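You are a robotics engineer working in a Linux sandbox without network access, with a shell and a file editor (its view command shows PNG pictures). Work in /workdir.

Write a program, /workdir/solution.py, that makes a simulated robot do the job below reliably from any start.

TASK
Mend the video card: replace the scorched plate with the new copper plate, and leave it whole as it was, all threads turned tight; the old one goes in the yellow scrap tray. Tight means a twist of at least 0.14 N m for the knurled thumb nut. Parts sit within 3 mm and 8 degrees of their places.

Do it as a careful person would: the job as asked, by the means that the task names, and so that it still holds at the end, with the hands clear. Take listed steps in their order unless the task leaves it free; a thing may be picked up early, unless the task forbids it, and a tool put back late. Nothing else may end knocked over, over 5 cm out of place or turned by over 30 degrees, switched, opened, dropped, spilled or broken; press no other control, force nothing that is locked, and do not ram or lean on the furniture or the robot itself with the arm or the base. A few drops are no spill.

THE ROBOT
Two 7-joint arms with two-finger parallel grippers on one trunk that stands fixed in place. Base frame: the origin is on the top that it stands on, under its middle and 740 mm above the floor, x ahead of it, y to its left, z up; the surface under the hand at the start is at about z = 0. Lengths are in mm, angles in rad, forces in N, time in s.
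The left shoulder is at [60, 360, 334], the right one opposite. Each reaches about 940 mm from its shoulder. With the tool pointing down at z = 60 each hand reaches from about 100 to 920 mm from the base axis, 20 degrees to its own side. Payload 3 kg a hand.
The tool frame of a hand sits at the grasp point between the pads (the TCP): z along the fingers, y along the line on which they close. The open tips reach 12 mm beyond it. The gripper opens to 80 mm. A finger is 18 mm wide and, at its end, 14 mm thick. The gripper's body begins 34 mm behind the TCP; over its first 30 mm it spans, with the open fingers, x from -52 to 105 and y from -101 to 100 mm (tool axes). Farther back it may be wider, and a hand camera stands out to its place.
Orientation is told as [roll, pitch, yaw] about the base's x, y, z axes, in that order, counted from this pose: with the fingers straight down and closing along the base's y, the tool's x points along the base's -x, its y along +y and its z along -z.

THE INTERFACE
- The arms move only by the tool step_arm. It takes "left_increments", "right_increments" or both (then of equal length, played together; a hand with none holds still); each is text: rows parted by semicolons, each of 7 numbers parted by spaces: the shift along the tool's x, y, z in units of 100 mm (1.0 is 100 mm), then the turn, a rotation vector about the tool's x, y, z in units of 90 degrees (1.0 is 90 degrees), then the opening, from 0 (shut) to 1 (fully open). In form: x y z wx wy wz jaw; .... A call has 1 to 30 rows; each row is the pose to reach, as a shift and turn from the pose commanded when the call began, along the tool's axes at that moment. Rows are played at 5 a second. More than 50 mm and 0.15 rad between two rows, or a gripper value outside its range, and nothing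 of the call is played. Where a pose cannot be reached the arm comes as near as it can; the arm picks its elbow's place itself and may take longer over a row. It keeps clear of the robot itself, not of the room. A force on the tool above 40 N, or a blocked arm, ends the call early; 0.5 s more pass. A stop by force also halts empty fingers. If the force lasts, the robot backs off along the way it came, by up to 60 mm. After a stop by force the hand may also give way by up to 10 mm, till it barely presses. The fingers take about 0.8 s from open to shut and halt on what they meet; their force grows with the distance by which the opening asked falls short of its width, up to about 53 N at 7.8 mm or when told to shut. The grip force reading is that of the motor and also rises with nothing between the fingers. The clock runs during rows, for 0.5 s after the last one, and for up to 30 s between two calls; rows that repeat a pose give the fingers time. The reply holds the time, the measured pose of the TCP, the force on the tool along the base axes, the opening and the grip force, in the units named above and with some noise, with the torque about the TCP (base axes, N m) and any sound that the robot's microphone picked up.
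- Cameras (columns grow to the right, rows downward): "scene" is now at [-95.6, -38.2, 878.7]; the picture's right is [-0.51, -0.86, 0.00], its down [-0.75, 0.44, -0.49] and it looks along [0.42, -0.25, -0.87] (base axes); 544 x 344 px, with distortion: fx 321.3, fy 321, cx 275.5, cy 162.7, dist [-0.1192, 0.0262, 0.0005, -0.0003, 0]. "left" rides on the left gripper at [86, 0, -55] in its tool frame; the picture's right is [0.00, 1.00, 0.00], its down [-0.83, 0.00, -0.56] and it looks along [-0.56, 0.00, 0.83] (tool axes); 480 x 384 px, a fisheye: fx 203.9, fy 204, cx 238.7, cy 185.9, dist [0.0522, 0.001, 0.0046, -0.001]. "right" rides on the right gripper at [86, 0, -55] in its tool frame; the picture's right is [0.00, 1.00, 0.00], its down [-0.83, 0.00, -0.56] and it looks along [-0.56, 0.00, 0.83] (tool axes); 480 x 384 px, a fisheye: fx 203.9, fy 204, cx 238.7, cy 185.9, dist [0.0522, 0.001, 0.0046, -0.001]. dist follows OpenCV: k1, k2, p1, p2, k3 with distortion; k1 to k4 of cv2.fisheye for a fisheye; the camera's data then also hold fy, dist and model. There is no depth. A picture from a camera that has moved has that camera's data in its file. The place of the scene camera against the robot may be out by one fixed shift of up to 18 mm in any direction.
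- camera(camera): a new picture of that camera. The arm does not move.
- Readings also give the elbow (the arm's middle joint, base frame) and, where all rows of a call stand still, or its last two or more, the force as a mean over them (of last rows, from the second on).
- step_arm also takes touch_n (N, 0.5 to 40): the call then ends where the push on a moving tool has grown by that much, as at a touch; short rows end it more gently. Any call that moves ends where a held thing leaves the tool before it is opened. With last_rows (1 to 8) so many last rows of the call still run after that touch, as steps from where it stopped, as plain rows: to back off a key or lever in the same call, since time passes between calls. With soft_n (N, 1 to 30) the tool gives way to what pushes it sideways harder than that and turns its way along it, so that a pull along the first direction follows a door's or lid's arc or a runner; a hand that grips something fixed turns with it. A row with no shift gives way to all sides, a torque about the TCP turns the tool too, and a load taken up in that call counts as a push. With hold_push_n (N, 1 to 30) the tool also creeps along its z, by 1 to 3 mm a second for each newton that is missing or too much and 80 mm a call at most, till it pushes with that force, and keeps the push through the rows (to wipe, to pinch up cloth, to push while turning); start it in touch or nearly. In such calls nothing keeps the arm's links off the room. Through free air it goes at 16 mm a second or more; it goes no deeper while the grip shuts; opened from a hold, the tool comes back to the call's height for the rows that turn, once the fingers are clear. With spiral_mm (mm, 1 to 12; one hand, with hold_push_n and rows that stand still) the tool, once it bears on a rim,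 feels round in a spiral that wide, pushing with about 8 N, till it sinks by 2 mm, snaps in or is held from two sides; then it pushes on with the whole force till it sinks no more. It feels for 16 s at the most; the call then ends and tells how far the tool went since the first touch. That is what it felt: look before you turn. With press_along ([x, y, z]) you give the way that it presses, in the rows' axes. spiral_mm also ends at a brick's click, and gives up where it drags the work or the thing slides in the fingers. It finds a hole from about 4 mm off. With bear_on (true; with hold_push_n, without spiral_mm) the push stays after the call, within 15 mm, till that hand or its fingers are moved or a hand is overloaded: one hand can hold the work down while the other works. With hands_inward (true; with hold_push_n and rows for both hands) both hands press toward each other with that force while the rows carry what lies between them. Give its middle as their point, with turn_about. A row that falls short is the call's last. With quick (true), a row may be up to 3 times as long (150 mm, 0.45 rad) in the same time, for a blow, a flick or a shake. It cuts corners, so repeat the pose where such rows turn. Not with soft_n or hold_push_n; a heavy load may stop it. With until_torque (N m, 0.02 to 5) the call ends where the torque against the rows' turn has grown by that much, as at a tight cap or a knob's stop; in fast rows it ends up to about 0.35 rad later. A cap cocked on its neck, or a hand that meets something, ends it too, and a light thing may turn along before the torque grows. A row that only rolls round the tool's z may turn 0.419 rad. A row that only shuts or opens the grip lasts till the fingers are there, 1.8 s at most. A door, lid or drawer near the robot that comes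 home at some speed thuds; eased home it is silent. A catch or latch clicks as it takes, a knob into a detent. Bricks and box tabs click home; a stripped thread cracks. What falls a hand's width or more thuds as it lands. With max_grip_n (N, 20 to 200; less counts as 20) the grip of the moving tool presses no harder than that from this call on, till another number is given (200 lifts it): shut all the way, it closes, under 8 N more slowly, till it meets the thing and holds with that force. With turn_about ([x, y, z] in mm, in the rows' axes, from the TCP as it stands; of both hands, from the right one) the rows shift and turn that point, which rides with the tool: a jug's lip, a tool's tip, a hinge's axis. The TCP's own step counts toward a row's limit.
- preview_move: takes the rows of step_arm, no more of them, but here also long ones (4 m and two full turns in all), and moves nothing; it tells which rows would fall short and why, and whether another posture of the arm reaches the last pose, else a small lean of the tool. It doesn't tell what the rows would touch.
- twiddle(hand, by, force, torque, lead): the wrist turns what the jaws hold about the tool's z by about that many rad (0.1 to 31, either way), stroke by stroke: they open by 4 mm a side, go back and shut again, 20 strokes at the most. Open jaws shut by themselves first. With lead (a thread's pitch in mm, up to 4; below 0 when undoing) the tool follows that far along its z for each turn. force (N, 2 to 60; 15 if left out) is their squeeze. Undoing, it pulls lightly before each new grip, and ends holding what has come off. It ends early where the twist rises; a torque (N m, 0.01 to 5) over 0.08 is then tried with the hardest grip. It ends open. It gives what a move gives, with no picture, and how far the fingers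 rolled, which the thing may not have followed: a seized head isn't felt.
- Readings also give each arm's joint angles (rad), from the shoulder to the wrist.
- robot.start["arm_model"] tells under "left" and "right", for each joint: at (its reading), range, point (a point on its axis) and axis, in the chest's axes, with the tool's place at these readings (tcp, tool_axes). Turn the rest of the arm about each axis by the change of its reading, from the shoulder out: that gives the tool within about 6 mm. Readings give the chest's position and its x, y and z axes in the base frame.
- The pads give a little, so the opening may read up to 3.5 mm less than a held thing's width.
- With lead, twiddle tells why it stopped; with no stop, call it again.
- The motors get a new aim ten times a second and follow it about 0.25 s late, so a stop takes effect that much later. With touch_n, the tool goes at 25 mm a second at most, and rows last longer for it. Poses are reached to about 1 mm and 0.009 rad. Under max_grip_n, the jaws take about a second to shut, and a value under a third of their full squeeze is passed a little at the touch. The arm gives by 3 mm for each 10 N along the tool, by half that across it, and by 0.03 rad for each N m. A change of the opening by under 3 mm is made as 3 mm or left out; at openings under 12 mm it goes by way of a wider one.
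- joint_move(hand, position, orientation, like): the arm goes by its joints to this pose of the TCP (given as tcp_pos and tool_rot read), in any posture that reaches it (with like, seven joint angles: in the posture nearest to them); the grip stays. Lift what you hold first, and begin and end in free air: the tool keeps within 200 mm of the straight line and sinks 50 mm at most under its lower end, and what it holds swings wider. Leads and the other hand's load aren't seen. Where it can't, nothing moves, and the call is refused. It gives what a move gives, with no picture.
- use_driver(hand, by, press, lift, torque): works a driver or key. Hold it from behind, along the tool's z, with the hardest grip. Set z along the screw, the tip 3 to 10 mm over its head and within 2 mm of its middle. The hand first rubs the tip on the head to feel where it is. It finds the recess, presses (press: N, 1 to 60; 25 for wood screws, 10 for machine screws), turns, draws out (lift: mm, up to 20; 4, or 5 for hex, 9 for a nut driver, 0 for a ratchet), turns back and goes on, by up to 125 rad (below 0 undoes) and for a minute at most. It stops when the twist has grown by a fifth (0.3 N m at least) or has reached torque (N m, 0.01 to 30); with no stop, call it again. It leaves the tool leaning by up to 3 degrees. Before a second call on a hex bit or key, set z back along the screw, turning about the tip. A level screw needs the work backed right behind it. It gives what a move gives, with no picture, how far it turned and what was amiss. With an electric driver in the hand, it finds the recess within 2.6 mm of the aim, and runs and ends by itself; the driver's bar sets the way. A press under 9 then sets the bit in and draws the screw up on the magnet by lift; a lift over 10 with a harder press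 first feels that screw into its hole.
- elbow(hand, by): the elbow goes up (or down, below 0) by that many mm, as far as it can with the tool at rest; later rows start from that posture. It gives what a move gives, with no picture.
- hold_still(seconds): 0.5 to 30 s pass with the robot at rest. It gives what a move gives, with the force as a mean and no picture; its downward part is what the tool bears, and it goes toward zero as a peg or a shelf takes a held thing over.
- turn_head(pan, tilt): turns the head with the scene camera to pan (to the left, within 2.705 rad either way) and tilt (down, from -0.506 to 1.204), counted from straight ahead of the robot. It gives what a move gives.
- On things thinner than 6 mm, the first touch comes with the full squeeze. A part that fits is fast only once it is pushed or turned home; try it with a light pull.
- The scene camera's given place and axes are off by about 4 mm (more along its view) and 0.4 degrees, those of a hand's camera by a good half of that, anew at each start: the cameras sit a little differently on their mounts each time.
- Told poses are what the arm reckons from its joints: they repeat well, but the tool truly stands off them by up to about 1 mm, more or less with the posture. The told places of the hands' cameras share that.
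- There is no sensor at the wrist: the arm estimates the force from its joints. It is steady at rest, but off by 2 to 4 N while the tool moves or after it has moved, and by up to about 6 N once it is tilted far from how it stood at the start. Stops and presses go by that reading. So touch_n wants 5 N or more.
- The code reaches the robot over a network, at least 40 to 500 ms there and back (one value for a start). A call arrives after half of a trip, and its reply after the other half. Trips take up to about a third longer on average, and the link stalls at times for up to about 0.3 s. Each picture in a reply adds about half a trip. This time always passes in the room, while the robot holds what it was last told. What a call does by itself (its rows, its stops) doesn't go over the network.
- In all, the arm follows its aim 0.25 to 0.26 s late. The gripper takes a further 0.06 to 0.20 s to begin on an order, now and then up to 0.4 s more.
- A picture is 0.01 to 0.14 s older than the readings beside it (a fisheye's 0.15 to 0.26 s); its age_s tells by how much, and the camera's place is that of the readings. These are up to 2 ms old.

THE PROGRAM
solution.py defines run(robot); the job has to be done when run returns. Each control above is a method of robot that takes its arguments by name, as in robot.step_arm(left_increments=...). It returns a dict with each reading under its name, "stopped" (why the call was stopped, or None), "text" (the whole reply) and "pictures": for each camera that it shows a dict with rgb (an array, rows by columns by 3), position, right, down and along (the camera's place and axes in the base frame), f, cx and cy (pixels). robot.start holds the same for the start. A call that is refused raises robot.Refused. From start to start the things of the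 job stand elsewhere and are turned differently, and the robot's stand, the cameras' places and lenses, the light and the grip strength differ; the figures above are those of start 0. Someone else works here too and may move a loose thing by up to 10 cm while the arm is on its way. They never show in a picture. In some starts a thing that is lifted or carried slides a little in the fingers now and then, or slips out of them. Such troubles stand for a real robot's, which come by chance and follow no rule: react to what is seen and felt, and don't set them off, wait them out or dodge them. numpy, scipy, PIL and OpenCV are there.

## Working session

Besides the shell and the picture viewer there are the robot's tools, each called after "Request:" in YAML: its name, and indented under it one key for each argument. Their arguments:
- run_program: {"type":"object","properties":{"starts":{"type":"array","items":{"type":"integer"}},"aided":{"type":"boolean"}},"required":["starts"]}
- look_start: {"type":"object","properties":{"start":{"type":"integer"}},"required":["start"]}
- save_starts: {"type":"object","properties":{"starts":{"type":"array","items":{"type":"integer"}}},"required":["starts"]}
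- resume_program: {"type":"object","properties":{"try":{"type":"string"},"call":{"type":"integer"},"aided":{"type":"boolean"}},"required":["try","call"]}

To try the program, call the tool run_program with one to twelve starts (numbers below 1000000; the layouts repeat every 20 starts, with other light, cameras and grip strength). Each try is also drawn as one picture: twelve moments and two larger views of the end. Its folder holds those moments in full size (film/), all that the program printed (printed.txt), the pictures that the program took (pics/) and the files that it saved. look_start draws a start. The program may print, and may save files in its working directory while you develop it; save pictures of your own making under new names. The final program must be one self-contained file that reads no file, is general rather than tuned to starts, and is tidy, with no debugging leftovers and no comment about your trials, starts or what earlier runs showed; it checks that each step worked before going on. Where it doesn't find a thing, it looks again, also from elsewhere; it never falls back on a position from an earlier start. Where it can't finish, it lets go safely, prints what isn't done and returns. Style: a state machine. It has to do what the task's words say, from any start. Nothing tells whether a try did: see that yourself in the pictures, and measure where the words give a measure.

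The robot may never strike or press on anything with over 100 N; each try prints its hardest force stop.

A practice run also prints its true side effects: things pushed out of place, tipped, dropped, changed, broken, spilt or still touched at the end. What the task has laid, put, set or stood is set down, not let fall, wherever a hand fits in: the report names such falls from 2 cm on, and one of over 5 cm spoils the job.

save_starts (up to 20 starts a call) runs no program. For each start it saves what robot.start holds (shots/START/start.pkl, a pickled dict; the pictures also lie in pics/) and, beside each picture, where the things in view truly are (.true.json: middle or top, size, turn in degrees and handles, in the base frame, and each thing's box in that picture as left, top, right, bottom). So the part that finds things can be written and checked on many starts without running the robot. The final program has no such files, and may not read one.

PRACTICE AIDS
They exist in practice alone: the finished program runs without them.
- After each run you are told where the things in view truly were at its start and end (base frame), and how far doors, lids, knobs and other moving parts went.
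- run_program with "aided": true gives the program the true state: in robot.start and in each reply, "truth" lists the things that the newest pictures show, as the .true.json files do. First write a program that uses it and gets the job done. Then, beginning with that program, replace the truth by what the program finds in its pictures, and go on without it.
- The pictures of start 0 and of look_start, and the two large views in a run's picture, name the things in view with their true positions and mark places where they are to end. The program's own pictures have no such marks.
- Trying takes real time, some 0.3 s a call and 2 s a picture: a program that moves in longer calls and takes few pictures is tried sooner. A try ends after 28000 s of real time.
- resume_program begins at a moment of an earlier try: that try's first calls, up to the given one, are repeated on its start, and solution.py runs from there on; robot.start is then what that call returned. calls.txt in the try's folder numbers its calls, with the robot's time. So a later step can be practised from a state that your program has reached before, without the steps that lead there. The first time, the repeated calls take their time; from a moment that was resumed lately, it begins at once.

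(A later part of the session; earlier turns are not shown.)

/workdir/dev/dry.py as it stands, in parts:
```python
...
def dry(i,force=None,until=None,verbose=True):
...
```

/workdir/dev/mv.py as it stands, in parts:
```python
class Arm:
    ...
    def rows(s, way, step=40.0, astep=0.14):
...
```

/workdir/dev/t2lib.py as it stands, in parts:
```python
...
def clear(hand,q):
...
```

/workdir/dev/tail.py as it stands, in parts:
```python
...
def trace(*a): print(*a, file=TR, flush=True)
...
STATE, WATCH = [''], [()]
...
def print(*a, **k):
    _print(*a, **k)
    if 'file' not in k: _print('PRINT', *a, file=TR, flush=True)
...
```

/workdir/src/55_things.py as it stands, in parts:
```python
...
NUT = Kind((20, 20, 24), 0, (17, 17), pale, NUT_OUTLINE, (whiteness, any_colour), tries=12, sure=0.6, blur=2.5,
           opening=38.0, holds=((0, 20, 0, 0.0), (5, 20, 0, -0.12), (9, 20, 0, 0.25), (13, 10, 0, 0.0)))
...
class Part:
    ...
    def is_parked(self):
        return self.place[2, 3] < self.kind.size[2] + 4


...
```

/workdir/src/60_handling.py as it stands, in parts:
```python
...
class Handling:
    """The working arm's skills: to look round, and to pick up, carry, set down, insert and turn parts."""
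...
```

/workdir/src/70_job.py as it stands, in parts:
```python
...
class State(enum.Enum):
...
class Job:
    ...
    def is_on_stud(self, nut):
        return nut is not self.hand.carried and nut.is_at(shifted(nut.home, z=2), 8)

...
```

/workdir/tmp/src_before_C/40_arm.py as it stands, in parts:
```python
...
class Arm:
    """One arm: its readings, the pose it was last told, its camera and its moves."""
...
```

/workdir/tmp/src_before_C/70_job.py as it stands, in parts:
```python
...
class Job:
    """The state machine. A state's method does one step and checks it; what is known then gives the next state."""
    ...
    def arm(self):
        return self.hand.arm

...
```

```bash
cd /workdir; cat src/70_job.py
```

```text
# ----------------------------------------------------------------------------- the job

MOST_TROUBLES_IN_A_STEP = 8
MOST_TROUBLES = 30
MOST_TURNS = 14
TIGHT_TWIST = 0.17
TURNING_GRIP = 32
LONGEST_SLIDE = 15.0
LEANS = ((0, 0, 0), (0.3, 0, 0), (-0.3, 0, 0), (0, 0.2, 0), (0, -0.2, 0))


class State(enum.Enum):
    SURVEY = 'find the card, the tray and the copper plate'
    UNDO_NUT = 'undo the thumb nuts'
    PARK_NUT = 'take the thumb nuts off'
    PARK_COOLER = 'take the shroud and the heat sink off'
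    SCRAP_OLD_PLATE = 'put the scorched plate in the tray'
    FIT_NEW_PLATE = 'fit the copper plate'
    SEAT_COOLER = 'put the heat sink and the shroud back'
    SET_NUT = 'put the thumb nuts back'
    TIGHTEN_NUT = 'turn the thumb nuts tight'
    INSPECT = 'check the card'
    RECOVER = 'put things right after a trouble'
    DONE = 'done'


PUTTING_STATES = (State.SCRAP_OLD_PLATE, State.FIT_NEW_PLATE, State.SEAT_COOLER, State.SET_NUT)


class Job:
    """The state machine. A state's method does one step and checks it; what is known then gives the next state."""

    def __init__(self, robot):
        self.robot, self.room = robot, Room()
        self.arms = {hand: Arm(robot, hand, self.room) for hand in SIDE}
        self.hand = Handling(self.arms['right'], self.room)
        self.card, self.views = None, []
        self.shroud = Part('shroud', SHROUD, self.room)
        self.sink = Part('heat sink', SINK, self.room)
        self.old_plate = Part('scorched plate', OLD_PLATE, self.room)
        self.new_plate = Part('copper plate', NEW_PLATE, self.room)
        self.tray = Part('tray', TRAY, self.room)
        self.nuts = [Part(name, NUT, self.room) for name in ('first nut', 'second nut')]
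        self.surveyed = self.inspected = False
        self.step, self.part = State.SURVEY, None
        self.trouble, self.troubles = None, []

    @property
    def arm(self):
        return self.hand.arm

    def on_card(self, z, along=0.0):
        return self.card @ level(along, 0, z)

    def is_on_stud(self, nut):
        return nut is not self.hand.carried and nut.is_at(shifted(nut.home, z=2), 8)

    def next_step(self):
        """The state that comes next, and the part that it deals with."""
        if not self.surveyed:
            return State.SURVEY, None
        if not self.new_plate.fitted:
            for nut in self.nuts:
                if not nut.is_parked():
                    return (State.UNDO_NUT if self.is_on_stud(nut) else State.PARK_NUT), nut
            for part in (self.shroud, self.sink):
                if not part.is_parked():
                    return State.PARK_COOLER, part
            if not self.old_plate.fitted:
                return State.SCRAP_OLD_PLATE, self.old_plate
            return State.FIT_NEW_PLATE, self.new_plate
        for part in (self.sink, self.shroud):
            if not part.fitted:
                return State.SEAT_COOLER, part
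        for nut in reversed(self.nuts):
            if not nut.tight:
                return (State.TIGHTEN_NUT if self.is_on_stud(nut) else State.SET_NUT), nut
        return (State.DONE if self.inspected else State.INSPECT), None

    def run(self):
        state = self.step
        while state is not State.DONE:
            self.hand.variety = 4.0 * self.troubles.count((self.step, self.part))
            try:
                getattr(self, state.name.lower())()
            except (Trouble, self.robot.Refused) as trouble:
                print(f'Trouble at "{state.value}": {trouble}.')
                self.troubles.append((self.step, self.part))
                if self.troubles.count(self.troubles[-1]) > MOST_TROUBLES_IN_A_STEP or len(self.troubles) > MOST_TROUBLES:
                    break
                self.trouble, state = trouble, State.RECOVER
            else:
                self.step, self.part = self.next_step()
                state = self.step
        self.let_go()
        steps = list(State)
        left = [later.value for later in steps[steps.index(self.step):steps.index(State.RECOVER)]]
        print('Not done: ' + '; '.join(left) + '.' if left else 'The card is mended.')

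    def let_go(self):
        """Sets down what the hand may still hold, and takes the hand away."""
        hand, arm = self.hand, self.arm
        with contextlib.suppress(Trouble, self.robot.Refused):
            if hand.carried is not None:
                self.lay_aside(self.parking_spots(hand.carried))
        with contextlib.suppress(Trouble, self.robot.Refused):
            if hand.carried is not None:
                arm.lower(arm.aim[2, 3] - 12, 6, speed=20)
                hand.release()
            hand.open_fingers()
            arm.stand_by()

    # ---- finding things

    def use(self, hand):
        """Makes one arm the working one, with the other out of its way."""
        self.arms[other(hand)].stand_by()
        self.hand.arm = self.arms[hand]

    def head_views(self):
        yield View(self.robot.camera(camera='scene')['pictures']['scene'])
        for arm in self.arms.values():
            arm.stand_by()
        for pan, tilt in ((0, 1.2), (-0.9, 1.1), (0.9, 1.1), (0, 0.8), (-1.8, 1.1), (1.8, 1.1)):
            self.robot.turn_head(pan=pan, tilt=tilt)
            yield View(self.robot.camera(camera='scene')['pictures']['scene'])

    def calibrate(self, views, place):
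        """Corrects the working camera's mount from views of the shroud; gives that one's pose, or None."""
        place, quality, shift = fit_outline(views, SHROUD, redness, place, calibrate=True)
        if quality < 0.7:
            return None
        self.arm.lens_shift = shift
        return place

    def calibrate_closely(self, views):
        """Adds views from near to those from high up; gives the shroud's pose as the near ones show it."""
        near = self.hand.look_round(self.shroud.place[:3, 3], TRAVEL_HEIGHT + 5)
        place = self.calibrate(views + near, self.shroud.place)
        if place is None:
            raise Trouble('the shroud does not show clearly')
        self.arm.calibrated = True
        return fit_outline(near, SHROUD, redness, place, reach=4.0)[0]

    def change_hands(self, part):
        """Lets the other arm go on if it can reach a part."""
        hand, room = self.arm.hand, self.room_at_rest()
        if not any(room.can_reach(other(hand), way_up(other(hand), part.place @ grip)[::-1]) for _, grip in part.kind.grips):
            return
        self.use(other(hand))
        try:
            if not self.arm.calibrated:
                self.calibrate_closely(self.hand.look_round(self.shroud.place[:3, 3], OVERVIEW_HEIGHT))
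        except Trouble:
            self.use(hand)

    def overview(self, hand, spot):
        """Looks down on a spot with one hand; gives the card's pose if it lies there."""
        self.use(hand)
        self.views = self.hand.look_round(spot, OVERVIEW_HEIGHT)
        for guess in list(SHROUD.guesses(self.views, spot, SHROUD_TOP, 200)):
            place = self.calibrate(self.views, guess)
            if place is not None:
                return at_height(place, 0)
        return None

    def find_card(self):
        for head_view in self.head_views():
            for spot in red_patches(head_view)[:1]:
                card = self.overview(min(SIDE, key=lambda hand: norm(spot - shoulder(hand))), spot)
                if card is not None:
                    return card
        raise Trouble('the card is not to be seen')

    def room_at_rest(self):
        """The room with nothing low on the table and the arms out of each other's way."""
        room = copy.copy(self.room)
        room.low, room.joints = {}, {side: REST for side in SIDE}
        return room

    def ease(self, hand):
        """How well an arm reaches the places of the job."""
        room = self.room_at_rest()
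        parts = [self.sink, self.new_plate, self.old_plate, *self.nuts]
        reached = [np.mean([room.can_stand(hand, part.place @ grip) for _, grip in part.kind.grips]) for part in parts]
        reached.append(np.mean([room.can_stand(hand, self.tray.place @ grip) for _, grip in OLD_PLATE.grips]))
        return float(np.log(np.array(reached) + 0.001).sum()) + (0.5 if hand == self.arm.hand else 0.0)

    def note_card(self, card):
        self.card = card
        self.room.work = carry(card, (40, -100, 0))[:2]
        self.room.low.update(card_solids(card))
        self.shroud.begin_at(self.on_card(SHROUD_TOP))
        self.sink.begin_at(self.on_card(FAN_TOP))
        self.old_plate.begin_at(self.on_card(SEAT_TOP))
        self.hand.pocket = self.old_plate.home
        for nut, end in zip(self.nuts, (1, -1)):
            nut.begin_at(self.on_card(NUT_TOP, end * STUD_SPACING))

    def may_lie_at(self, part, kind, place):
        """Whether a part could rest on something there, and no twin of it does."""
        points = carry(place, kind.body)
        under = max(solid.top * (solid.ground_distance(points).min() < 3) for solid in self.room.pieces(part.name))
        taken = part in self.nuts and any(nut.is_at(place, 18) for nut in self.nuts if nut is not part)
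        return -5 < points[:, 2].min() < max(under + 8, HOLDER_TOP) and not taken

    def sightings(self, part, views, near, reach):
        """The kinds and poses in which views show a part round a pose, the likeliest first.

        It is taken to lie flat at a height that is known unless another pose fits clearly better.
        """
        def fitted(kind, start, spread, doubt):
            place, quality = kind.fit(views, start, spread)
            return doubt + 0.1 * gap(place, near)[0] / reach - quality, quality, kind, place

        def distinct(fits):
            fits = cheapest_first(fits)
            return [fit for i, fit in enumerate(fits) if all(gap(fit[3], better[3])[0] > 30 for better in fits[:i])]

        def plausible(fits):
            return [fit for fit in fits if fit[1] > fit[2].sure and self.may_lie_at(part, *fit[2:])]

        fits = []
        for kind in (NUT, LYING_NUT) if part in self.nuts else (part.kind,):
            starts = [level(*near[:3, 3], yaw_of(near))] + [part.home] * int(gap(part.home, near)[0] < reach + 40)
            for z in {round(near[2, 3]), kind.size[2], kind.size[2] + BOARD_TOP, round(part.home[2, 3])}:
                starts += kind.guesses(views, near[:3, 3], z, reach)
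            fits += [fitted(kind, start, LYING_FLAT, 0.0) for start in starts]
            fits += [fitted(kind, start, LEVEL_ANYWHERE, 0.05) for start in starts]
        for _ in range(2):
            if not any(fit[1] > CLEAR_FIT - 0.05 for fit in plausible(fits)):
                fits += [fitted(kind, place @ pose(turn=lean), ANY_POSE, 0.12)
                         for _, quality, kind, place in distinct(fits)[:3] if quality > 0.15 for lean in LEANS]
        return [fit[2:] for fit in distinct(plausible(fits))]

    def likely_places(self, part):
        """Where a part was last, then where it shows from high up."""
        yield part.place
        for centre in (part.place, self.card):
            views = self.hand.look_round(centre[:2, 3], OVERVIEW_HEIGHT)
            yield from [place for _, place in self.sightings(part, views, part.place, 400)[:3]]

    def locate(self, part):
        """Looks for a part till it shows from near."""
        for near in self.likely_places(part):
            for kind, found in self.sightings(part, self.hand.look_round(near[:2, 3], 150), near, 70)[:1]:
                place = min((way for _, way in any_way_round(kind, [(0, found)])), key=lambda way: gap(way, part.place)[1])
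                if kind is NUT and norm(place[:2, 3] - part.home[:2, 3]) < 4:
                    place = at_height(part.home, np.clip(place[2, 3], NUT_TOP, NUT_LOOSE_TOP))
                part.kind = kind
                part.put(place if tilt_of(place) > 0.04 else level(*place[:3, 3], yaw_of(place)))
                return
        raise Trouble(f'the {part.name} is not to be seen')

    def parking_spots(self, part):
        """Free places on the table for a part, as (cost, pose)."""
        step, kind = 5, part.kind
        offsets = np.arange(-510, 511, step)
        ground = carry(self.card, grid(offsets, offsets))
        free = (np.nan_to_num(colour_at(self.views, bare, ground)).max(0) > 0.5).astype(np.uint8)
        free = cv2.distanceTransform(cv2.morphologyEx(free, cv2.MORPH_CLOSE, np.ones((5, 5))), cv2.DIST_L2, 5) * step
        for solid in [solid for name, solid in self.room.low.items() if name != part.name] + self.room.tall:
            free = np.minimum(free, solid.ground_distance(ground))
        cells = np.argwhere(norm(ground - self.card[:3, 3], axis=-1)[::3, ::3] < 400) * 3
        where = ground[cells[:, 0], cells[:, 1]]
        reach = norm((where - shoulder(self.arm.hand))[:, :2], axis=-1)
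        effort = (norm(where - part.place[:3, 3], axis=-1) / 30 + np.maximum(np.abs(reach - 430) - 170, 0) / 8
                  + np.maximum(110 - self.room.tall_slack(where[:, None] + (0, 0, 90), 0), 0) / 5)
        spots = []
        for yaw in np.arange(0, max(kind.period, 0.1), math.pi / 6):
            under = cells[:, None] + np.round(carry(level(0, 0, 0, yaw), kind.underside)[:, 1::-1] / step).astype(int)
            least = free[under[..., 0], under[..., 1]].min(-1)
            cost = np.where(least < 25, np.inf, effort + np.maximum(60 - least, 0) / 4)
            for _ in range(9 if kind.period else 16):
                best = cost.argmin()
                if np.isfinite(cost[best]):
                    spots.append((cost[best], level(*where[best, :2], kind.size[2], yaw_of(self.card) + yaw)))
                    cost[norm(where - where[best], axis=-1) < 55] = np.inf
        if not spots:
            raise Trouble('there is no free place on the table')
        cheapest = min(cost for cost, _ in spots)
        return any_way_round(kind, [(cost - cheapest, spot) for cost, spot in spots])

    def seats(self, part):
        """The poses in which a part is where it has to end, as (cost, pose)."""
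        if part is self.old_plate:
            floor = at_height(self.tray.place, TRAY_FLOOR + OLD_PLATE.size[2])
            return any_way_round(OLD_PLATE, [(0, floor), (2, floor @ level(0, 0, 0, math.pi / 4))])
        if part is self.new_plate:
            return any_way_round(NEW_PLATE, [(0, self.old_plate.home)])
        if part in self.nuts:
            seats = any_way_round(NUT, [(0, at_height(part.home, NUT_LOOSE_TOP))])
            return [(cost, seat @ KNOB_IN_NUT) for cost, seat in seats] if part.kind is LYING_NUT else seats
        return [(0, part.home)]

    # ---- the states

    def survey(self):
        self.room.work = None
        for arm in self.arms.values():
            arm.rise(OVERVIEW_HEIGHT + 20)
        card = self.find_card()
        tray = TRAY.find(self.views, card[:3, 3], TRAY.size[2], 450)
        plate = NEW_PLATE.find(self.views, card[:3, 3], HOLDER_TOP, 420)
        if tray is None or plate is None:
            raise Trouble('the tray or the copper plate is not to be seen')
        if (inv(card) @ tray)[1, 3] < 0:
            card = card @ level(0, 0, 0, math.pi)
        leaflet = find_leaflet(self.views, card)
        if leaflet is None:
            raise Trouble('the leaflet is not to be seen')
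        self.room.tall = leaflet_solids(leaflet)
        self.tray.begin_at(tray)
        self.new_plate.begin_at(plate)
        self.note_card(card)
        best = max(SIDE, key=self.ease)
        if best != self.arm.hand and self.overview(best, card[:3, 3]) is None:
            raise Trouble('the other hand does not see the card')
        self.note_card(at_height(self.calibrate_closely(self.views), 0))
        self.surveyed = True

    def undo_nut(self):
        """Ends with the nut in the hand, so that it can't catch in its thread again."""
        hand, arm, nut = self.hand, self.arm, self.part
        grip, stroke = hand.take_up_turning(nut, -1)
        start = arm.aim
        for _ in np.arange(0, MOST_TURNS, -stroke / (2 * math.pi)):
            squeeze = FULL_GRIP if nut.place[2, 3] < NUT_TOP + THREAD_PITCH else TURNING_GRIP
            start, whole = hand.turn(nut, start, stroke, squeeze)
            if whole and nut.place[2, 3] > NUT_LOOSE_TOP - 1:
                gripped, z = arm.aim, arm.tool[2, 3]
                if arm.move(shifted(gripped, z=5), speed=5, rest=1, touch_n=12) and arm.tool[2, 3] - z > 3:
                    nut.put(arm.tool @ inv(grip))
                    hand.lift(nut, grip)
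                    return
                arm.move(gripped)
            hand.wind_back(start, stroke)
        raise Trouble('the nut does not come off')

    def lay_aside(self, spots):
        """Sets the held part down on the table and looks where it lies."""
        hand, part = self.hand, self.hand.carried
        spot = hand.bring(spots)
        hand.set_down(spot)
        part.put(level(*part.place[:2, 3], spot[2, 3], yaw_of(part.place)))
        hand.confirm(part, 12)
        part.put(part.place)

    def keep_spot_for(self, part):
        """Marks the place where a part of the cooler is likely to be put once what lies on it is off."""
        room, low = self.room, self.room.low
        over = [self.shroud, part] + [nut for nut in self.nuts if not nut.is_parked()]
        room.low = {name: solid for name, solid in low.items() if name not in [upper.name for upper in over]}
        try:
            plans = room.plans(self.arm.hand, self.hand.skims(part, part.kind.grips, self.parking_spots(part)), 2)
        finally:
            room.low = low
        if plans:
            room.low['kept for the ' + part.name] = Box(plans[0][2][1], part.kind.size, ())

    def park(self, part, suits=lambda spot: True):
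        for later in (self.sink, self.shroud):
            if later is not part and not later.is_parked() and 'kept for the ' + later.name not in self.room.low:
                self.keep_spot_for(later)
        self.room.low.pop('kept for the ' + part.name, None)
        spots = [(cost, spot) for cost, spot in self.parking_spots(part) if suits(spot)]
        if self.hand.carried is None:
            self.hand.fetch(part, spots, spare=True)
        self.lay_aside(spots)

    def park_nut(self):
        self.park(self.part)

    def park_cooler(self):
        self.park(self.part)

    def scrap_old_plate(self):
        hand, plate = self.hand, self.old_plate
        hand.fetch(plate, self.seats(plate))
        spot = hand.bring(self.seats(plate))
        hand.confirm(self.tray, 12)
        hand.set_down(spot)
        plate.put(at_height(plate.place, spot[2, 3]))
        hand.confirm(plate, 15)
        plate.fitted = True

    def fit(self, part, entry, play):
        """Fetches a part and lowers it into a seat that begins so high above its end.

        A long part that has slid in the fingers shows well how it sits and is aimed anew; a small one is gripped anew.
        """
        hand, seats = self.hand, self.seats(part)
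        slid = hand.fetch(part, seats)
        for _ in range(4):
            if slid > (LONGEST_SLIDE if part.kind.is_long else FIRM_HOLD):
                raise Trouble(f'the {part.name} slid in the fingers')
            seat = hand.bring(seats)
            slid = hand.slide()
            if slid <= FIRM_HOLD:
                break
        else:
            raise Trouble(f'the {part.name} keeps sliding in the fingers')
        if not hand.insert(seat, entry, play):
            raise Trouble(f'the {part.name} does not go into its place')
        hand.release()
        if part.kind is LYING_NUT:
            part.kind = NUT
            part.put(seat @ inv(KNOB_IN_NUT))
            self.locate(part)
        else:
            part.put(seat)
            hand.confirm(part, 3)
        part.fitted = True

    def fit_new_plate(self):
        self.fit(self.new_plate, 3, 1.5)

    def seat_cooler(self):
        foot = self.part.home[2, 3] - self.part.kind.size[2]
        self.fit(self.part, STUD_TOP - foot, 2.0)

    def set_nut(self):
        self.fit(self.part, STUD_TOP + NUT.size[2] - NUT_LOOSE_TOP, 3.5)

    def tighten_nut(self):
        """Turns till the pads slip round the nut, which they do well before its thread would strip.

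        The twist's reading drifts as the arm moves, so only the twist that goes when the fingers open counts.
        It rises and falls as the pads pass the nut's corners, so the strokes differ in length.
        """
        hand, arm, nut = self.hand, self.arm, self.part
        _, longest = hand.take_up_turning(nut, 1)
        start, turns, twists = arm.aim, 0.0, []
        while sum(twist > TIGHT_TWIST for twist in twists) < 3:
            if turns > MOST_TURNS:
                raise Trouble('the nut does not come tight')
            seated = nut.place[2, 3] < NUT_TOP + 1
            stroke = longest - seated * (len(twists) % 3) * FLAT_ANGLE / 3
            start, whole = hand.turn(nut, start, stroke, TURNING_GRIP + 4 * max(0.0, turns - 10))
            turns += stroke / (2 * math.pi)
            gripping = arm.twist
            if whole and arm.set_jaw(TURNING_GAP):
                twists.append(gripping - arm.twist)
            hand.wind_back(start, stroke)
        print(f'The {nut.name} is tight with {sorted(twists)[-2]:.2f} N m.')
        nut.put(nut.home)
        nut.tight = True

    def inspect(self):
        views = self.hand.look_round(self.card[:3, 3], TRAVEL_HEIGHT + 15)
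        for part in (*self.nuts, self.shroud):
            place, quality = part.kind.fit(views, part.home, ANY_POSE)
            if quality < part.kind.sure or norm(place[:3, 3] - part.home[:3, 3]) > 2.5:
                self.part, part.tight = part, False
                raise Trouble(f'the {part.name} does not sit as it did')
        self.inspected = True

    def work_round(self, part):
        """Where the arm has found no way with a part, it moves that to an easier place or the other arm goes on, by turns."""
        if self.step in PUTTING_STATES and self.troubles.count((self.step, part)) % 2:
            with contextlib.suppress(NoWay):
                grips = self.hand.grips_for(part, self.seats(part))
                return self.park(part, lambda spot: any(self.hand.taking_cost(part, spot, grip) < 5 for grip in grips))
        return self.change_hands(part)

    def lies_in_tray(self, part):
        corners = carry(inv(self.tray.place) @ part.place, part.kind.body)
        return np.abs(corners[:, :2]).max() < TRAY.size[0] / 2 and corners[:, 2].max() < 0

    def recover(self):
        hand, part = self.hand, self.part
        if hand.carried is not None:
            self.lay_aside(self.parking_spots(hand.carried))
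        else:
            hand.open_fingers()
            if part is not None:
                self.locate(part)
        if part is self.old_plate:
            self.locate(self.tray)
            part.fitted = self.lies_in_tray(part)
        if part is not None and isinstance(self.trouble, NoWay):
            self.work_round(part)


def any_way_round(kind, targets):
    return [(cost, target @ level(0, 0, 0, yaw)) for cost, target in targets for yaw in kind.same_looks()]


def run(robot):
    Job(robot).run()
```

```bash
cd /workdir; cat dev/tail.py dev/build.sh dev/mkdrop.py dev/dry.py; cat /tmp/bash_jobs.1000/936ea4ceec8b/stdout | tail -30
```

```text
# ---- development tracing
import pickle, time, traceback
np.set_printoptions(linewidth=220, suppress=True, precision=2)
FITS, LOG, TR = [], [], open('trace.txt', 'w')
def rep(m): return np.r_[m[:3, 3], np.degrees(turn_of(m))].round(2)
def trace(*a): print(*a, file=TR, flush=True)
class Spy:
    def __init__(self, robot):
        self.r, self.start, self.Refused, self.n, self.clock, self.truth = robot, robot.start, robot.Refused, 0, 0, {}
        self.cpu = time.process_time()
    def __getattr__(self, name):
        f = getattr(self.r, name)
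        def call(**k):
            self.n += 1
            if self.clock > TIME_CAP: raise SystemError('time cap')
            t_before = self.clock + time.process_time() - self.cpu
            try: r = f(**k)
            except self.Refused as e:
                trace('   #%d' % self.n, name, 'REFUSED', np.array(k.get('like', [])), np.array(k.get('position', [])), str(e)[:200]); raise
            self.clock = r.get('clock', self.clock); self.cpu = time.process_time()
            T = r.get('truth') or []
            T = [t for t in (T if isinstance(T, list) else T['things']) if 'centre' in t]
            if name == 'camera':
                arm = JOB.arms.get(k['camera'])
                LOG.append(dict(n=self.n, cam=k['camera'], pic=r['pictures'][k['camera']], truth=T, state=STATE[0], tool=arm and arm.tool.copy(), width=arm and arm.width, shift=arm and arm.lens_shift.copy(), white=arm and np.median(arm.whites, 0)))
                trace('   #%d picture %d' % (self.n, len(LOG) - 1), '; '.join('%s %s y%s t%s' % (t['name'].split()[0] if 'plate' in t['name'] else t['name'].split()[-1], t['centre'], t['yaw'], t['tilt']) for t in T if any(w in t['name'] for w in WATCH[0])))
            elif name == 'preview_move':
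                if 'short' in r['text']: trace('   #%d preview' % self.n, r['text'][:230])
            else:
                h = k.get('hand') or ('left' if 'left_increments' in k else 'right')
                opt = {a: b for a, b in k.items() if 'incr' not in a and a not in ('hand', 'position', 'orientation', 'like', 'press_along')}
                rows = k.get(h + '_increments', '').count(';') + 1
                extra = ' | '.join(l for l in r['text'].split('\n') if not l.startswith(('left', 'right', 'chest', 'head', 'clock')))[:260]
                trace('   #%d t%.0f %s %s' % (self.n, self.clock, h[0], 'rows%d' % rows if name == 'step_arm' else name), opt or '', r[h + '_tcp_pos'], r[h + '_tool_rot'], 'F', r[h + '_force'], 'Mz', r[h + '_moment'][2], 'w', r[h + '_grip_width'], np.array(r[h + '_joint angles']), 'dev %.2f' % np.abs(np.array(k['like']) - r[h + '_joint angles']).max() if name == 'joint_move' else '', extra)
            return r
        return call
STATE, WATCH = [''], [()]
def wrap_method(cls, name, before=None, after=None):
    f = getattr(cls, name)
    def g(self, *a, **k):
        if before: before(self, *a, **k)
        t0 = time.process_time()
        r = f(self, *a, **k)
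        if after: after(self, r, time.process_time() - t0, *a, **k)
        return r
    setattr(cls, name, g)
for _s in State:
    if hasattr(Job, _s.name.lower()):
        def _b(self, _s=_s):
            STATE[0] = _s.name; trace('==', _s.name, self.part and self.part.name, self.arm.hand, 't%.0f' % self.robot.clock)
            if _s.name == 'RECOVER': return
            WATCH[0] = ('nut',) if 'NUT' in _s.name else ('shroud', 'sink', 'fan') if 'COOLER' in _s.name else ('scorched', 'tray') if 'OLD' in _s.name else ('copper',) if 'NEW' in _s.name else ()
        wrap_method(Job, _s.name.lower(), _b)
KINDS = {id(v): k for k, v in globals().items() if isinstance(v, Kind)}
wrap_method(Kind, 'fit', after=lambda s, r, t, views, place, *a, **k: (trace('  fit', KINDS[id(s)], len(views), rep(r[0]), 'q%.2f' % r[1], 'moved', rep(inv(place) @ r[0])), FITS.append((KINDS[id(s)], len(LOG), len(views), place, a, r))))
wrap_method(Room, 'plans', after=lambda s, r, t, *a, **k: trace('  plans', len(r), '%.1fs' % t, *([r[0][0], 'slack %.1f' % s.slack_along(a[0], [r[0][0]], r[0][1][:1] + densify(r[0][1], 30, 0.3))[0]] if r else [])))
wrap_method(Handling, 'slide', after=lambda s, r, t: trace('  slide %.2f' % r, rep(s.held)))
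wrap_method(Handling, 'insert', after=lambda s, r, t, target, *a: trace('  insert', r, 'over %.2f' % s.height_over(target), rep(inv(target) @ s.arm.tool @ s.held)))
wrap_method(Job, 'calibrate', after=lambda s, r, t, *a: trace('  calibrated', r is not None and rep(r), s.arm.lens_shift * [1, 1, 1, 1000, 1000, 1000]))
wrap_method(Job, 'ease', after=lambda s, r, t, h: trace('  ease', h, round(r, 1), '%.1fs' % t))
_leaf = find_leaflet
def find_leaflet(views, card):
    r = _leaf(views, card); trace('  leaflet', None if r is None else rep(r @ level(0, 96.5))); return r
_print = print
def print(*a, **k):
    _print(*a, **k)
    if 'file' not in k: _print('PRINT', *a, file=TR, flush=True)
def run(robot):
    global JOB
    spy = Spy(robot); JOB = Job(spy)
    try: JOB.run()
    except Exception:
        trace(traceback.format_exc()); _print(traceback.format_exc()[-600:])
    finally:
        pickle.dump(LOG, open('log.pkl', 'wb')); pickle.dump(FITS, open('fits.pkl', 'wb')); _print('end t%.0f calls %d' % (spy.clock, spy.n))
MOST_TROUBLES_IN_A_STEP = 4
TIME_CAP = 2200
#!/bin/bash
# build.sh dev|final [extra files]
cd /workdir; mode=$1; shift
if [ $mode = final ]; then cat src/*.py > solution.py; else cat src/*.py dev/tail.py "$@" > solution.py; fi
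python3 -m py_compile solution.py && wc -l solution.py
"""Writes dev/x_drop.py: practice of the recovery, by opening the fingers on the way. mkdrop.py "{layout: (state, part, share)}" """
import pickle,sys
S={tuple(pickle.load(open(f'/workdir/shots/{i}/start.pkl','rb'))['left_tcp_pos']):v for i,v in eval(sys.argv[1]).items()}
open('/workdir/dev/x_drop.py','w').write('''
DROPS = %r
_play, _bring, ARMED, USED = Arm.play, Handling.bring, [None], []
def bring(self, targets):
    start = JOB.robot.start['left_tcp_pos']
    for key, (state, name, share) in DROPS.items():
        if norm(np.subtract(key, start)) < 1.5 and STATE[0] == state and name in self.carried.name and not USED: ARMED[0] = share
    try: return _bring(self, targets)
    finally: ARMED[0] = None
def play(self, rows, **o):
    if ARMED[0] is None or o or USED: return _play(self, rows, **o)
    k = int(ARMED[0] * (len(rows) - 2)); USED.append(1); trace('PRINT practice drop at row', k, 'of', len(rows))
    _play(self, rows[:k] + [(tool, min(1.0, (self.width + 16) / 80)) for tool, _ in rows[k:k + 3]])
    return False
Arm.play, Handling.bring = play, bring
''' % S)
"""Offline dry run of the planning for a layout."""
exec(open('/workdir/dev/t12.py').read().split("if __name__")[0])
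import inspect,os
class Bot:
    class Refused(Exception): pass
    def __init__(s,i): s.start=pickle.load(open(f'/workdir/shots/{i}/start.pkl','rb'))
OUT=[]; SWITCH=[True]
def say(*a): OUT.append(' '.join(str(x) for x in a))
def fam(q): return ('F+' if q[4]>1.7 else 'F-' if q[4]<-1.7 else 'n')
def play(self,rows,**o):
    tools=densify([self.tool]+[t for t,_ in rows],30,0.3)
    c=follow(self.hand,[self.joints],tools)[0]
    self.minslack=min(getattr(self,'minslack',99),self.room.slack(self.hand,c).min())
    if np.isnan(c[-1]).any():
        k=np.isnan(c[:,0]).argmax(); say('SHORT',[f.function for f in inspect.stack()[1:5]],'%d/%d'%(k,len(c)),tools[k][:3,3].round(),c[k-1] if k else self.joints)
        if k: self.joints=self.room.joints[self.hand]=c[k-1]; self.tool=tools[k-1]
        self.aim=self.tool.copy(); return False
    self.joints=self.room.joints[self.hand]=c[-1]; self.aim,self.jaw=rows[-1]; self.tool=self.aim.copy(); self.stopped=None
    return True
def hop(self,q):
    self.joints=self.room.joints[self.hand]=q; self.aim=tool_pose(self.hand,q); self.tool=self.aim.copy(); self.hops=getattr(self,'hops',0)+1; return True
Arm.play,Arm.hop,Arm.can_follow,Arm.look=play,hop,(lambda s,p:True),(lambda s:None)
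Kind.fit=lambda s,v,p,*a,**k:(p,1.0)
Handling.holds=lambda s:True
Handling.slide=lambda s:0.0
def set_down(s,t): s.arm.move(t@inv(s.held)); s.release()
def insert(s,t,*a): s.arm.move(t@inv(s.held)); return True
Handling.set_down,Handling.insert=set_down,insert
_lifts=Handling.lifts
def lifts(s,*a): say('HIGH'); return _lifts(s,*a)
Handling.lifts=lifts
def make(i,force=None):
    room,card,L=room_for(i); job=Job(Bot(i)); R=job.room
    def colour(views,c,points):
        p=carry(inv(card),points); m=(p[...,0]>-310)|(p[...,1]<-75); m&=(p[...,1]>-340)&(p[...,1]<400)&(p[...,0]<440)
        for f in [Box(level(10, y, 80), (210, 190, 80)) for y in (-360, 360)]: m&=f.ground_distance(points)>0
        m&=np.min([s.ground_distance(points) for s in room.tall[:1]+[Box(card,(262,86,1)),Box(tray,(104,104,1)),Box(L['copper plate']@level(39,0),(150,70,1))]],0)>0
        m&=norm(points[...,:2],axis=-1)>55
        return m[None]*1.0
    globals()['colour_at']=colour
    tray=card@level(288,121,24)
    def survey():
        for arm in job.arms.values(): arm.rise(345)
        job.use(min(SIDE,key=lambda h:norm(card[:3,3]-shoulder(h))))
        job.hand.look_round(card[:3,3],OVERVIEW_HEIGHT)
        R.tall=room.tall; job.tray.begin_at(tray); job.new_plate.begin_at(shifted(at_height(L['copper plate'],19),*eval(os.environ.get('PL','0,0')))); job.note_card(card)
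        e={h:round(job.ease(h),1) for h in SIDE}; best=force or max(SIDE,key=e.get); say(e)
        if best!=job.arm.hand: job.use(best); job.hand.look_round(card[:3,3],OVERVIEW_HEIGHT)
        say('low views',len(job.hand.look_round(card[:3,3],TRAVEL_HEIGHT+5)))
        job.surveyed=True
    def undo():
        g,s=job.hand.take_up_turning(job.part,-1); say('stroke %.1f tilt %.2f'%(s,tilt_of(g))); a=job.arm; a.play([(t,0) for t in rolled(a.aim,s,9)])
        job.part.put(a.tool@inv(g)); job.hand.lift(job.part,g)
    def tighten():
        g,s=job.hand.take_up_turning(job.part,1); say('stroke %.1f tilt %.2f'%(s,tilt_of(g))); job.part.put(job.part.home); job.part.tight=True
    job.survey,job.undo_nut,job.tighten_nut=survey,undo,tighten
    return job,card
def dry(i,force=None,until=None,verbose=True):
    job,card=make(i,force); state=State.SURVEY; short=[]; failed=None
    while state is not State.DONE and state is not until:
        t0=time.time(); OUT.clear(); part=job.part; name=state.name+(str(job.nuts.index(part)) if 'NUT' in state.name else '')
        for a in job.arms.values(): a.hops=0; a.minslack=99
        try: getattr(job,state.name.lower())(); state,job.part=job.next_step()
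        except Trouble as e:
            print(i,job.arm.hand,name,part and part.name,'TROUBLE',e,*OUT,'%.0fs'%(time.time()-t0),flush=True)
            job.step=state; job.troubles.append((state,part))
            if job.troubles.count((state,part))>(2 if SWITCH[0] else 0) or job.hand.carried is not None: break
            for a in job.arms.values(): a.calibrated=True
            job.work_round(part); short.append('<'+job.arm.hand+'>'); continue
        line='%s %s hops %d slack %.0f %.0fs'%(name,fam(job.arm.joints),job.arm.hops,job.arm.minslack,time.time()-t0)
        if verbose: print(i,job.arm.hand,line,*OUT,rep(inv(card)@part.place)[[0,1,5]].round() if 'PARK' in name else '',flush=True)
        short.append('!'*('HIGH' in OUT)+'S'*any('SHORT' in o for o in OUT)+'%s/%d/%.0f/%.0fs'%(fam(job.arm.joints),job.arm.hops,job.arm.minslack,time.time()-t0))
    if not verbose: print(i,job.arm.hand,state.name,*short,flush=True)
    return job,card
if __name__=='__main__' and sys.argv[0].endswith('dry.py'):
    for a in sys.argv[1].split(','):
        dry(int(a.rstrip('lr')),{'l':'left','r':'right'}.get(a[-1]),verbose=len(sys.argv)>2)
6 left PARK_NUT0 F+ hops 0 slack 9 7s [-285. -120. -120.]
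6 left UNDO_NUT1 F+ hops 3 slack 9 12s stroke -3.9 tilt 0.00 
6 left PARK_NUT1 F+ hops 0 slack 9 1s [-240. -300. -120.]
6 left PARK_COOLER F+ hops 5 slack -8 4s [-210.   30.   60.]
6 left PARK_COOLER F+ hops 3 slack 9 4s [-240. -195.   30.]
6 left SCRAP_OLD_PLATE F- hops 10 slack 9 4s 
6 left FIT_NEW_PLATE n hops 8 slack -1 1s 
6 left SEAT_COOLER n hops 3 slack 9 4s 
6 left SEAT_COOLER n hops 3 slack 8 2s 
6 left SET_NUT1 F+ hops 4 slack 10 8s 
6 left TIGHTEN_NUT1 F+ hops 1 slack 12 8s stroke 3.9 tilt 0.00 
6 left SET_NUT0 F+ hops 3 slack 8 9s 
6 left TIGHTEN_NUT0 F+ hops 1 slack 17 7s stroke 3.9 tilt 0.00 
6 left INSPECT F+ hops 10 slack 5 1s 
15 right SURVEY F- hops 24 slack 1 10s {'right': -3.8, 'left': -4.7} low views 3 
15 right UNDO_NUT0 F- hops 4 slack 9 3s stroke -0.8 tilt 0.25 
15 right PARK_NUT0 F- hops 0 slack 9 12s [  75. -105.   30.]
15 right UNDO_NUT1 F- hops 3 slack -2 42s stroke -1.6 tilt 0.00 
15 right PARK_NUT1 F- hops 0 slack 1 2s [-270.   30.   90.]
15 right PARK_COOLER F- hops 4 slack 2 27s [-180.  105.    0.]
15 right PARK_COOLER F- hops 5 slack 3 8s [ 240. -240.    0.]
15 right SCRAP_OLD_PLATE n hops 12 slack 11 12s HIGH 
15 right FIT_NEW_PLATE F- hops 5 slack 2 8s 
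15 right SEAT_COOLER F- hops 12 slack 6 6s HIGH 
15 right SEAT_COOLER F- hops 11 slack 2 43s HIGH 
15 right SET_NUT1 F- hops 5 slack 6 7s 
15 right TIGHTEN_NUT1 F+ hops 14 slack 12 91s stroke 0.8 tilt 0.00 
15 right SET_NUT0 first nut TROUBLE the arm found no way HIGH 232s
15 left SET_NUT0 first nut TROUBLE the arm found no way HIGH 8s
15 right SET_NUT0 first nut TROUBLE the arm found no way HIGH 191s
```

```bash
cd /workdir; cat > dev/x_nuts.py <<'EOF'

# practice: nuts off and on again, let fall on the way
CYC = dict(n=0, phase='off', dropped=set(), armed=None, rng=None)
def next_step(self):
    if not self.surveyed: return State.SURVEY, None
    nut = self.nuts[CYC['n'] % 2]
    if CYC['phase'] == 'off':
        nut.tight = False
        if not nut.is_parked(): return (State.UNDO_NUT if self.is_on_stud(nut) else State.PARK_NUT), nut
        CYC['phase'] = 'on'
    if not nut.tight: return (State.TIGHTEN_NUT if self.is_on_stud(nut) else State.SET_NUT), nut
    CYC['n'] += 1; CYC['phase'] = 'off'; self.troubles.clear(); trace('PRINT cycle done', CYC['n'])
    if CYC['n'] >= 4 or self.robot.clock > 1000: return State.DONE, None
    return next_step(self)
Job.next_step = next_step
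_play, _bring = Arm.play, Handling.bring
def bring(self, targets):
    if CYC['rng'] is None: CYC['rng'] = np.random.default_rng(int(JOB.robot.start['pictures']['scene']['rgb'].astype(int).sum()))
    key = (CYC['n'], STATE[0])
    if key not in CYC['dropped'] and (STATE[0] == 'PARK_NUT' or STATE[0] == 'SET_NUT' and self.carried.kind is NUT):
        CYC['dropped'].add(key); CYC['armed'] = CYC['rng'].random()
    try: return _bring(self, targets)
    finally: CYC['armed'] = None
def play(self, rows, **o):
    if CYC['armed'] is None or o: return _play(self, rows, **o)
    k = int(CYC['armed'] * (len(rows) - 2)); CYC['armed'] = None; trace('PRINT practice drop at row', k, 'of', len(rows))
    _play(self, rows[:k] + [(tool, min(1.0, (self.width + 16) / 80)) for tool, _ in rows[k:k + 3]])
    return False
Arm.play, Handling.bring = play, bring
MOST_TROUBLES_IN_A_STEP = 5
TIME_CAP = 1500
EOF
cat > dev/d15.py <<'EOF'
import sys
sys.argv=['x']+sys.argv[1:]
exec(open('/workdir/dev/dry.py').read())
import pickle
job,card=dry(15,until=State.TIGHTEN_NUT)
R=job.room
pickle.dump(dict(joints=R.joints,passed=R.passed,places={p.name:p.place for p in [job.shroud,job.sink,job.old_plate,job.new_plate,*job.nuts]},aim=job.arm.aim),open('/workdir/tmp/d15.pkl','wb'))
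print(R.joints)
EOF
cat dev/t12.py | head -30
OMP_NUM_THREADS=1 nohup python3 dev/d15.py > tmp/d15.txt 2>&1 &
dev/build.sh dev dev/x_nuts.py
```

```text
exec(open('/workdir/dev/vlib.py').read())
def room_for(i):
    L=layout(i); card=at_height(L['fan shroud'],0); room=Room()
    room.joints={'left':REST.copy(),'right':REST.copy()}; room.work=card[:2,3]; room.low.update(card_solids(card))
    tr=L.get('video card leaflet')
    edge=at_height(tr@level(0,-96.5),0) if tr is not None else card@{15:level(-5,180),16:level(-115,235,0,-0.04)}[i]
    room.tall=leaflet_solids(edge)
    return room,card,L
if __name__=='__main__':
  for i in (13,17,18,11,0,15,16,19):
    room,card,L=room_for(i); rng=np.random.default_rng(1)
    P=[]
    for z,us in ((375,(0,)),(117,(-86,0,86,288))):
        for u in us:
            q=np.concatenate([postures_at('right',card@level(u,121 if u>200 else 20*(z>300),z,yaw)@FINGERS_DOWN) for yaw in np.arange(0,6.28,0.5)])
            q=q[room.slack('right',q,True)>5]
            if len(q): P+=list(q[rng.integers(len(q),size=2)])
    out=[]
    for k in range(14):
        a,b=rng.choice(len(P),2,replace=False); t0=time.time()
        for seed in range(3):
            r=room.route('right',P[a],P[b],seed)
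            if r is not None: break
        out.append('%s(%d,%.1fs)'%('X' if r is None else len(r),seed,time.time()-t0))
        if r is None: print('   ',P[a],P[b])
    print(i,len(P),*out)
2196 solution.py
```

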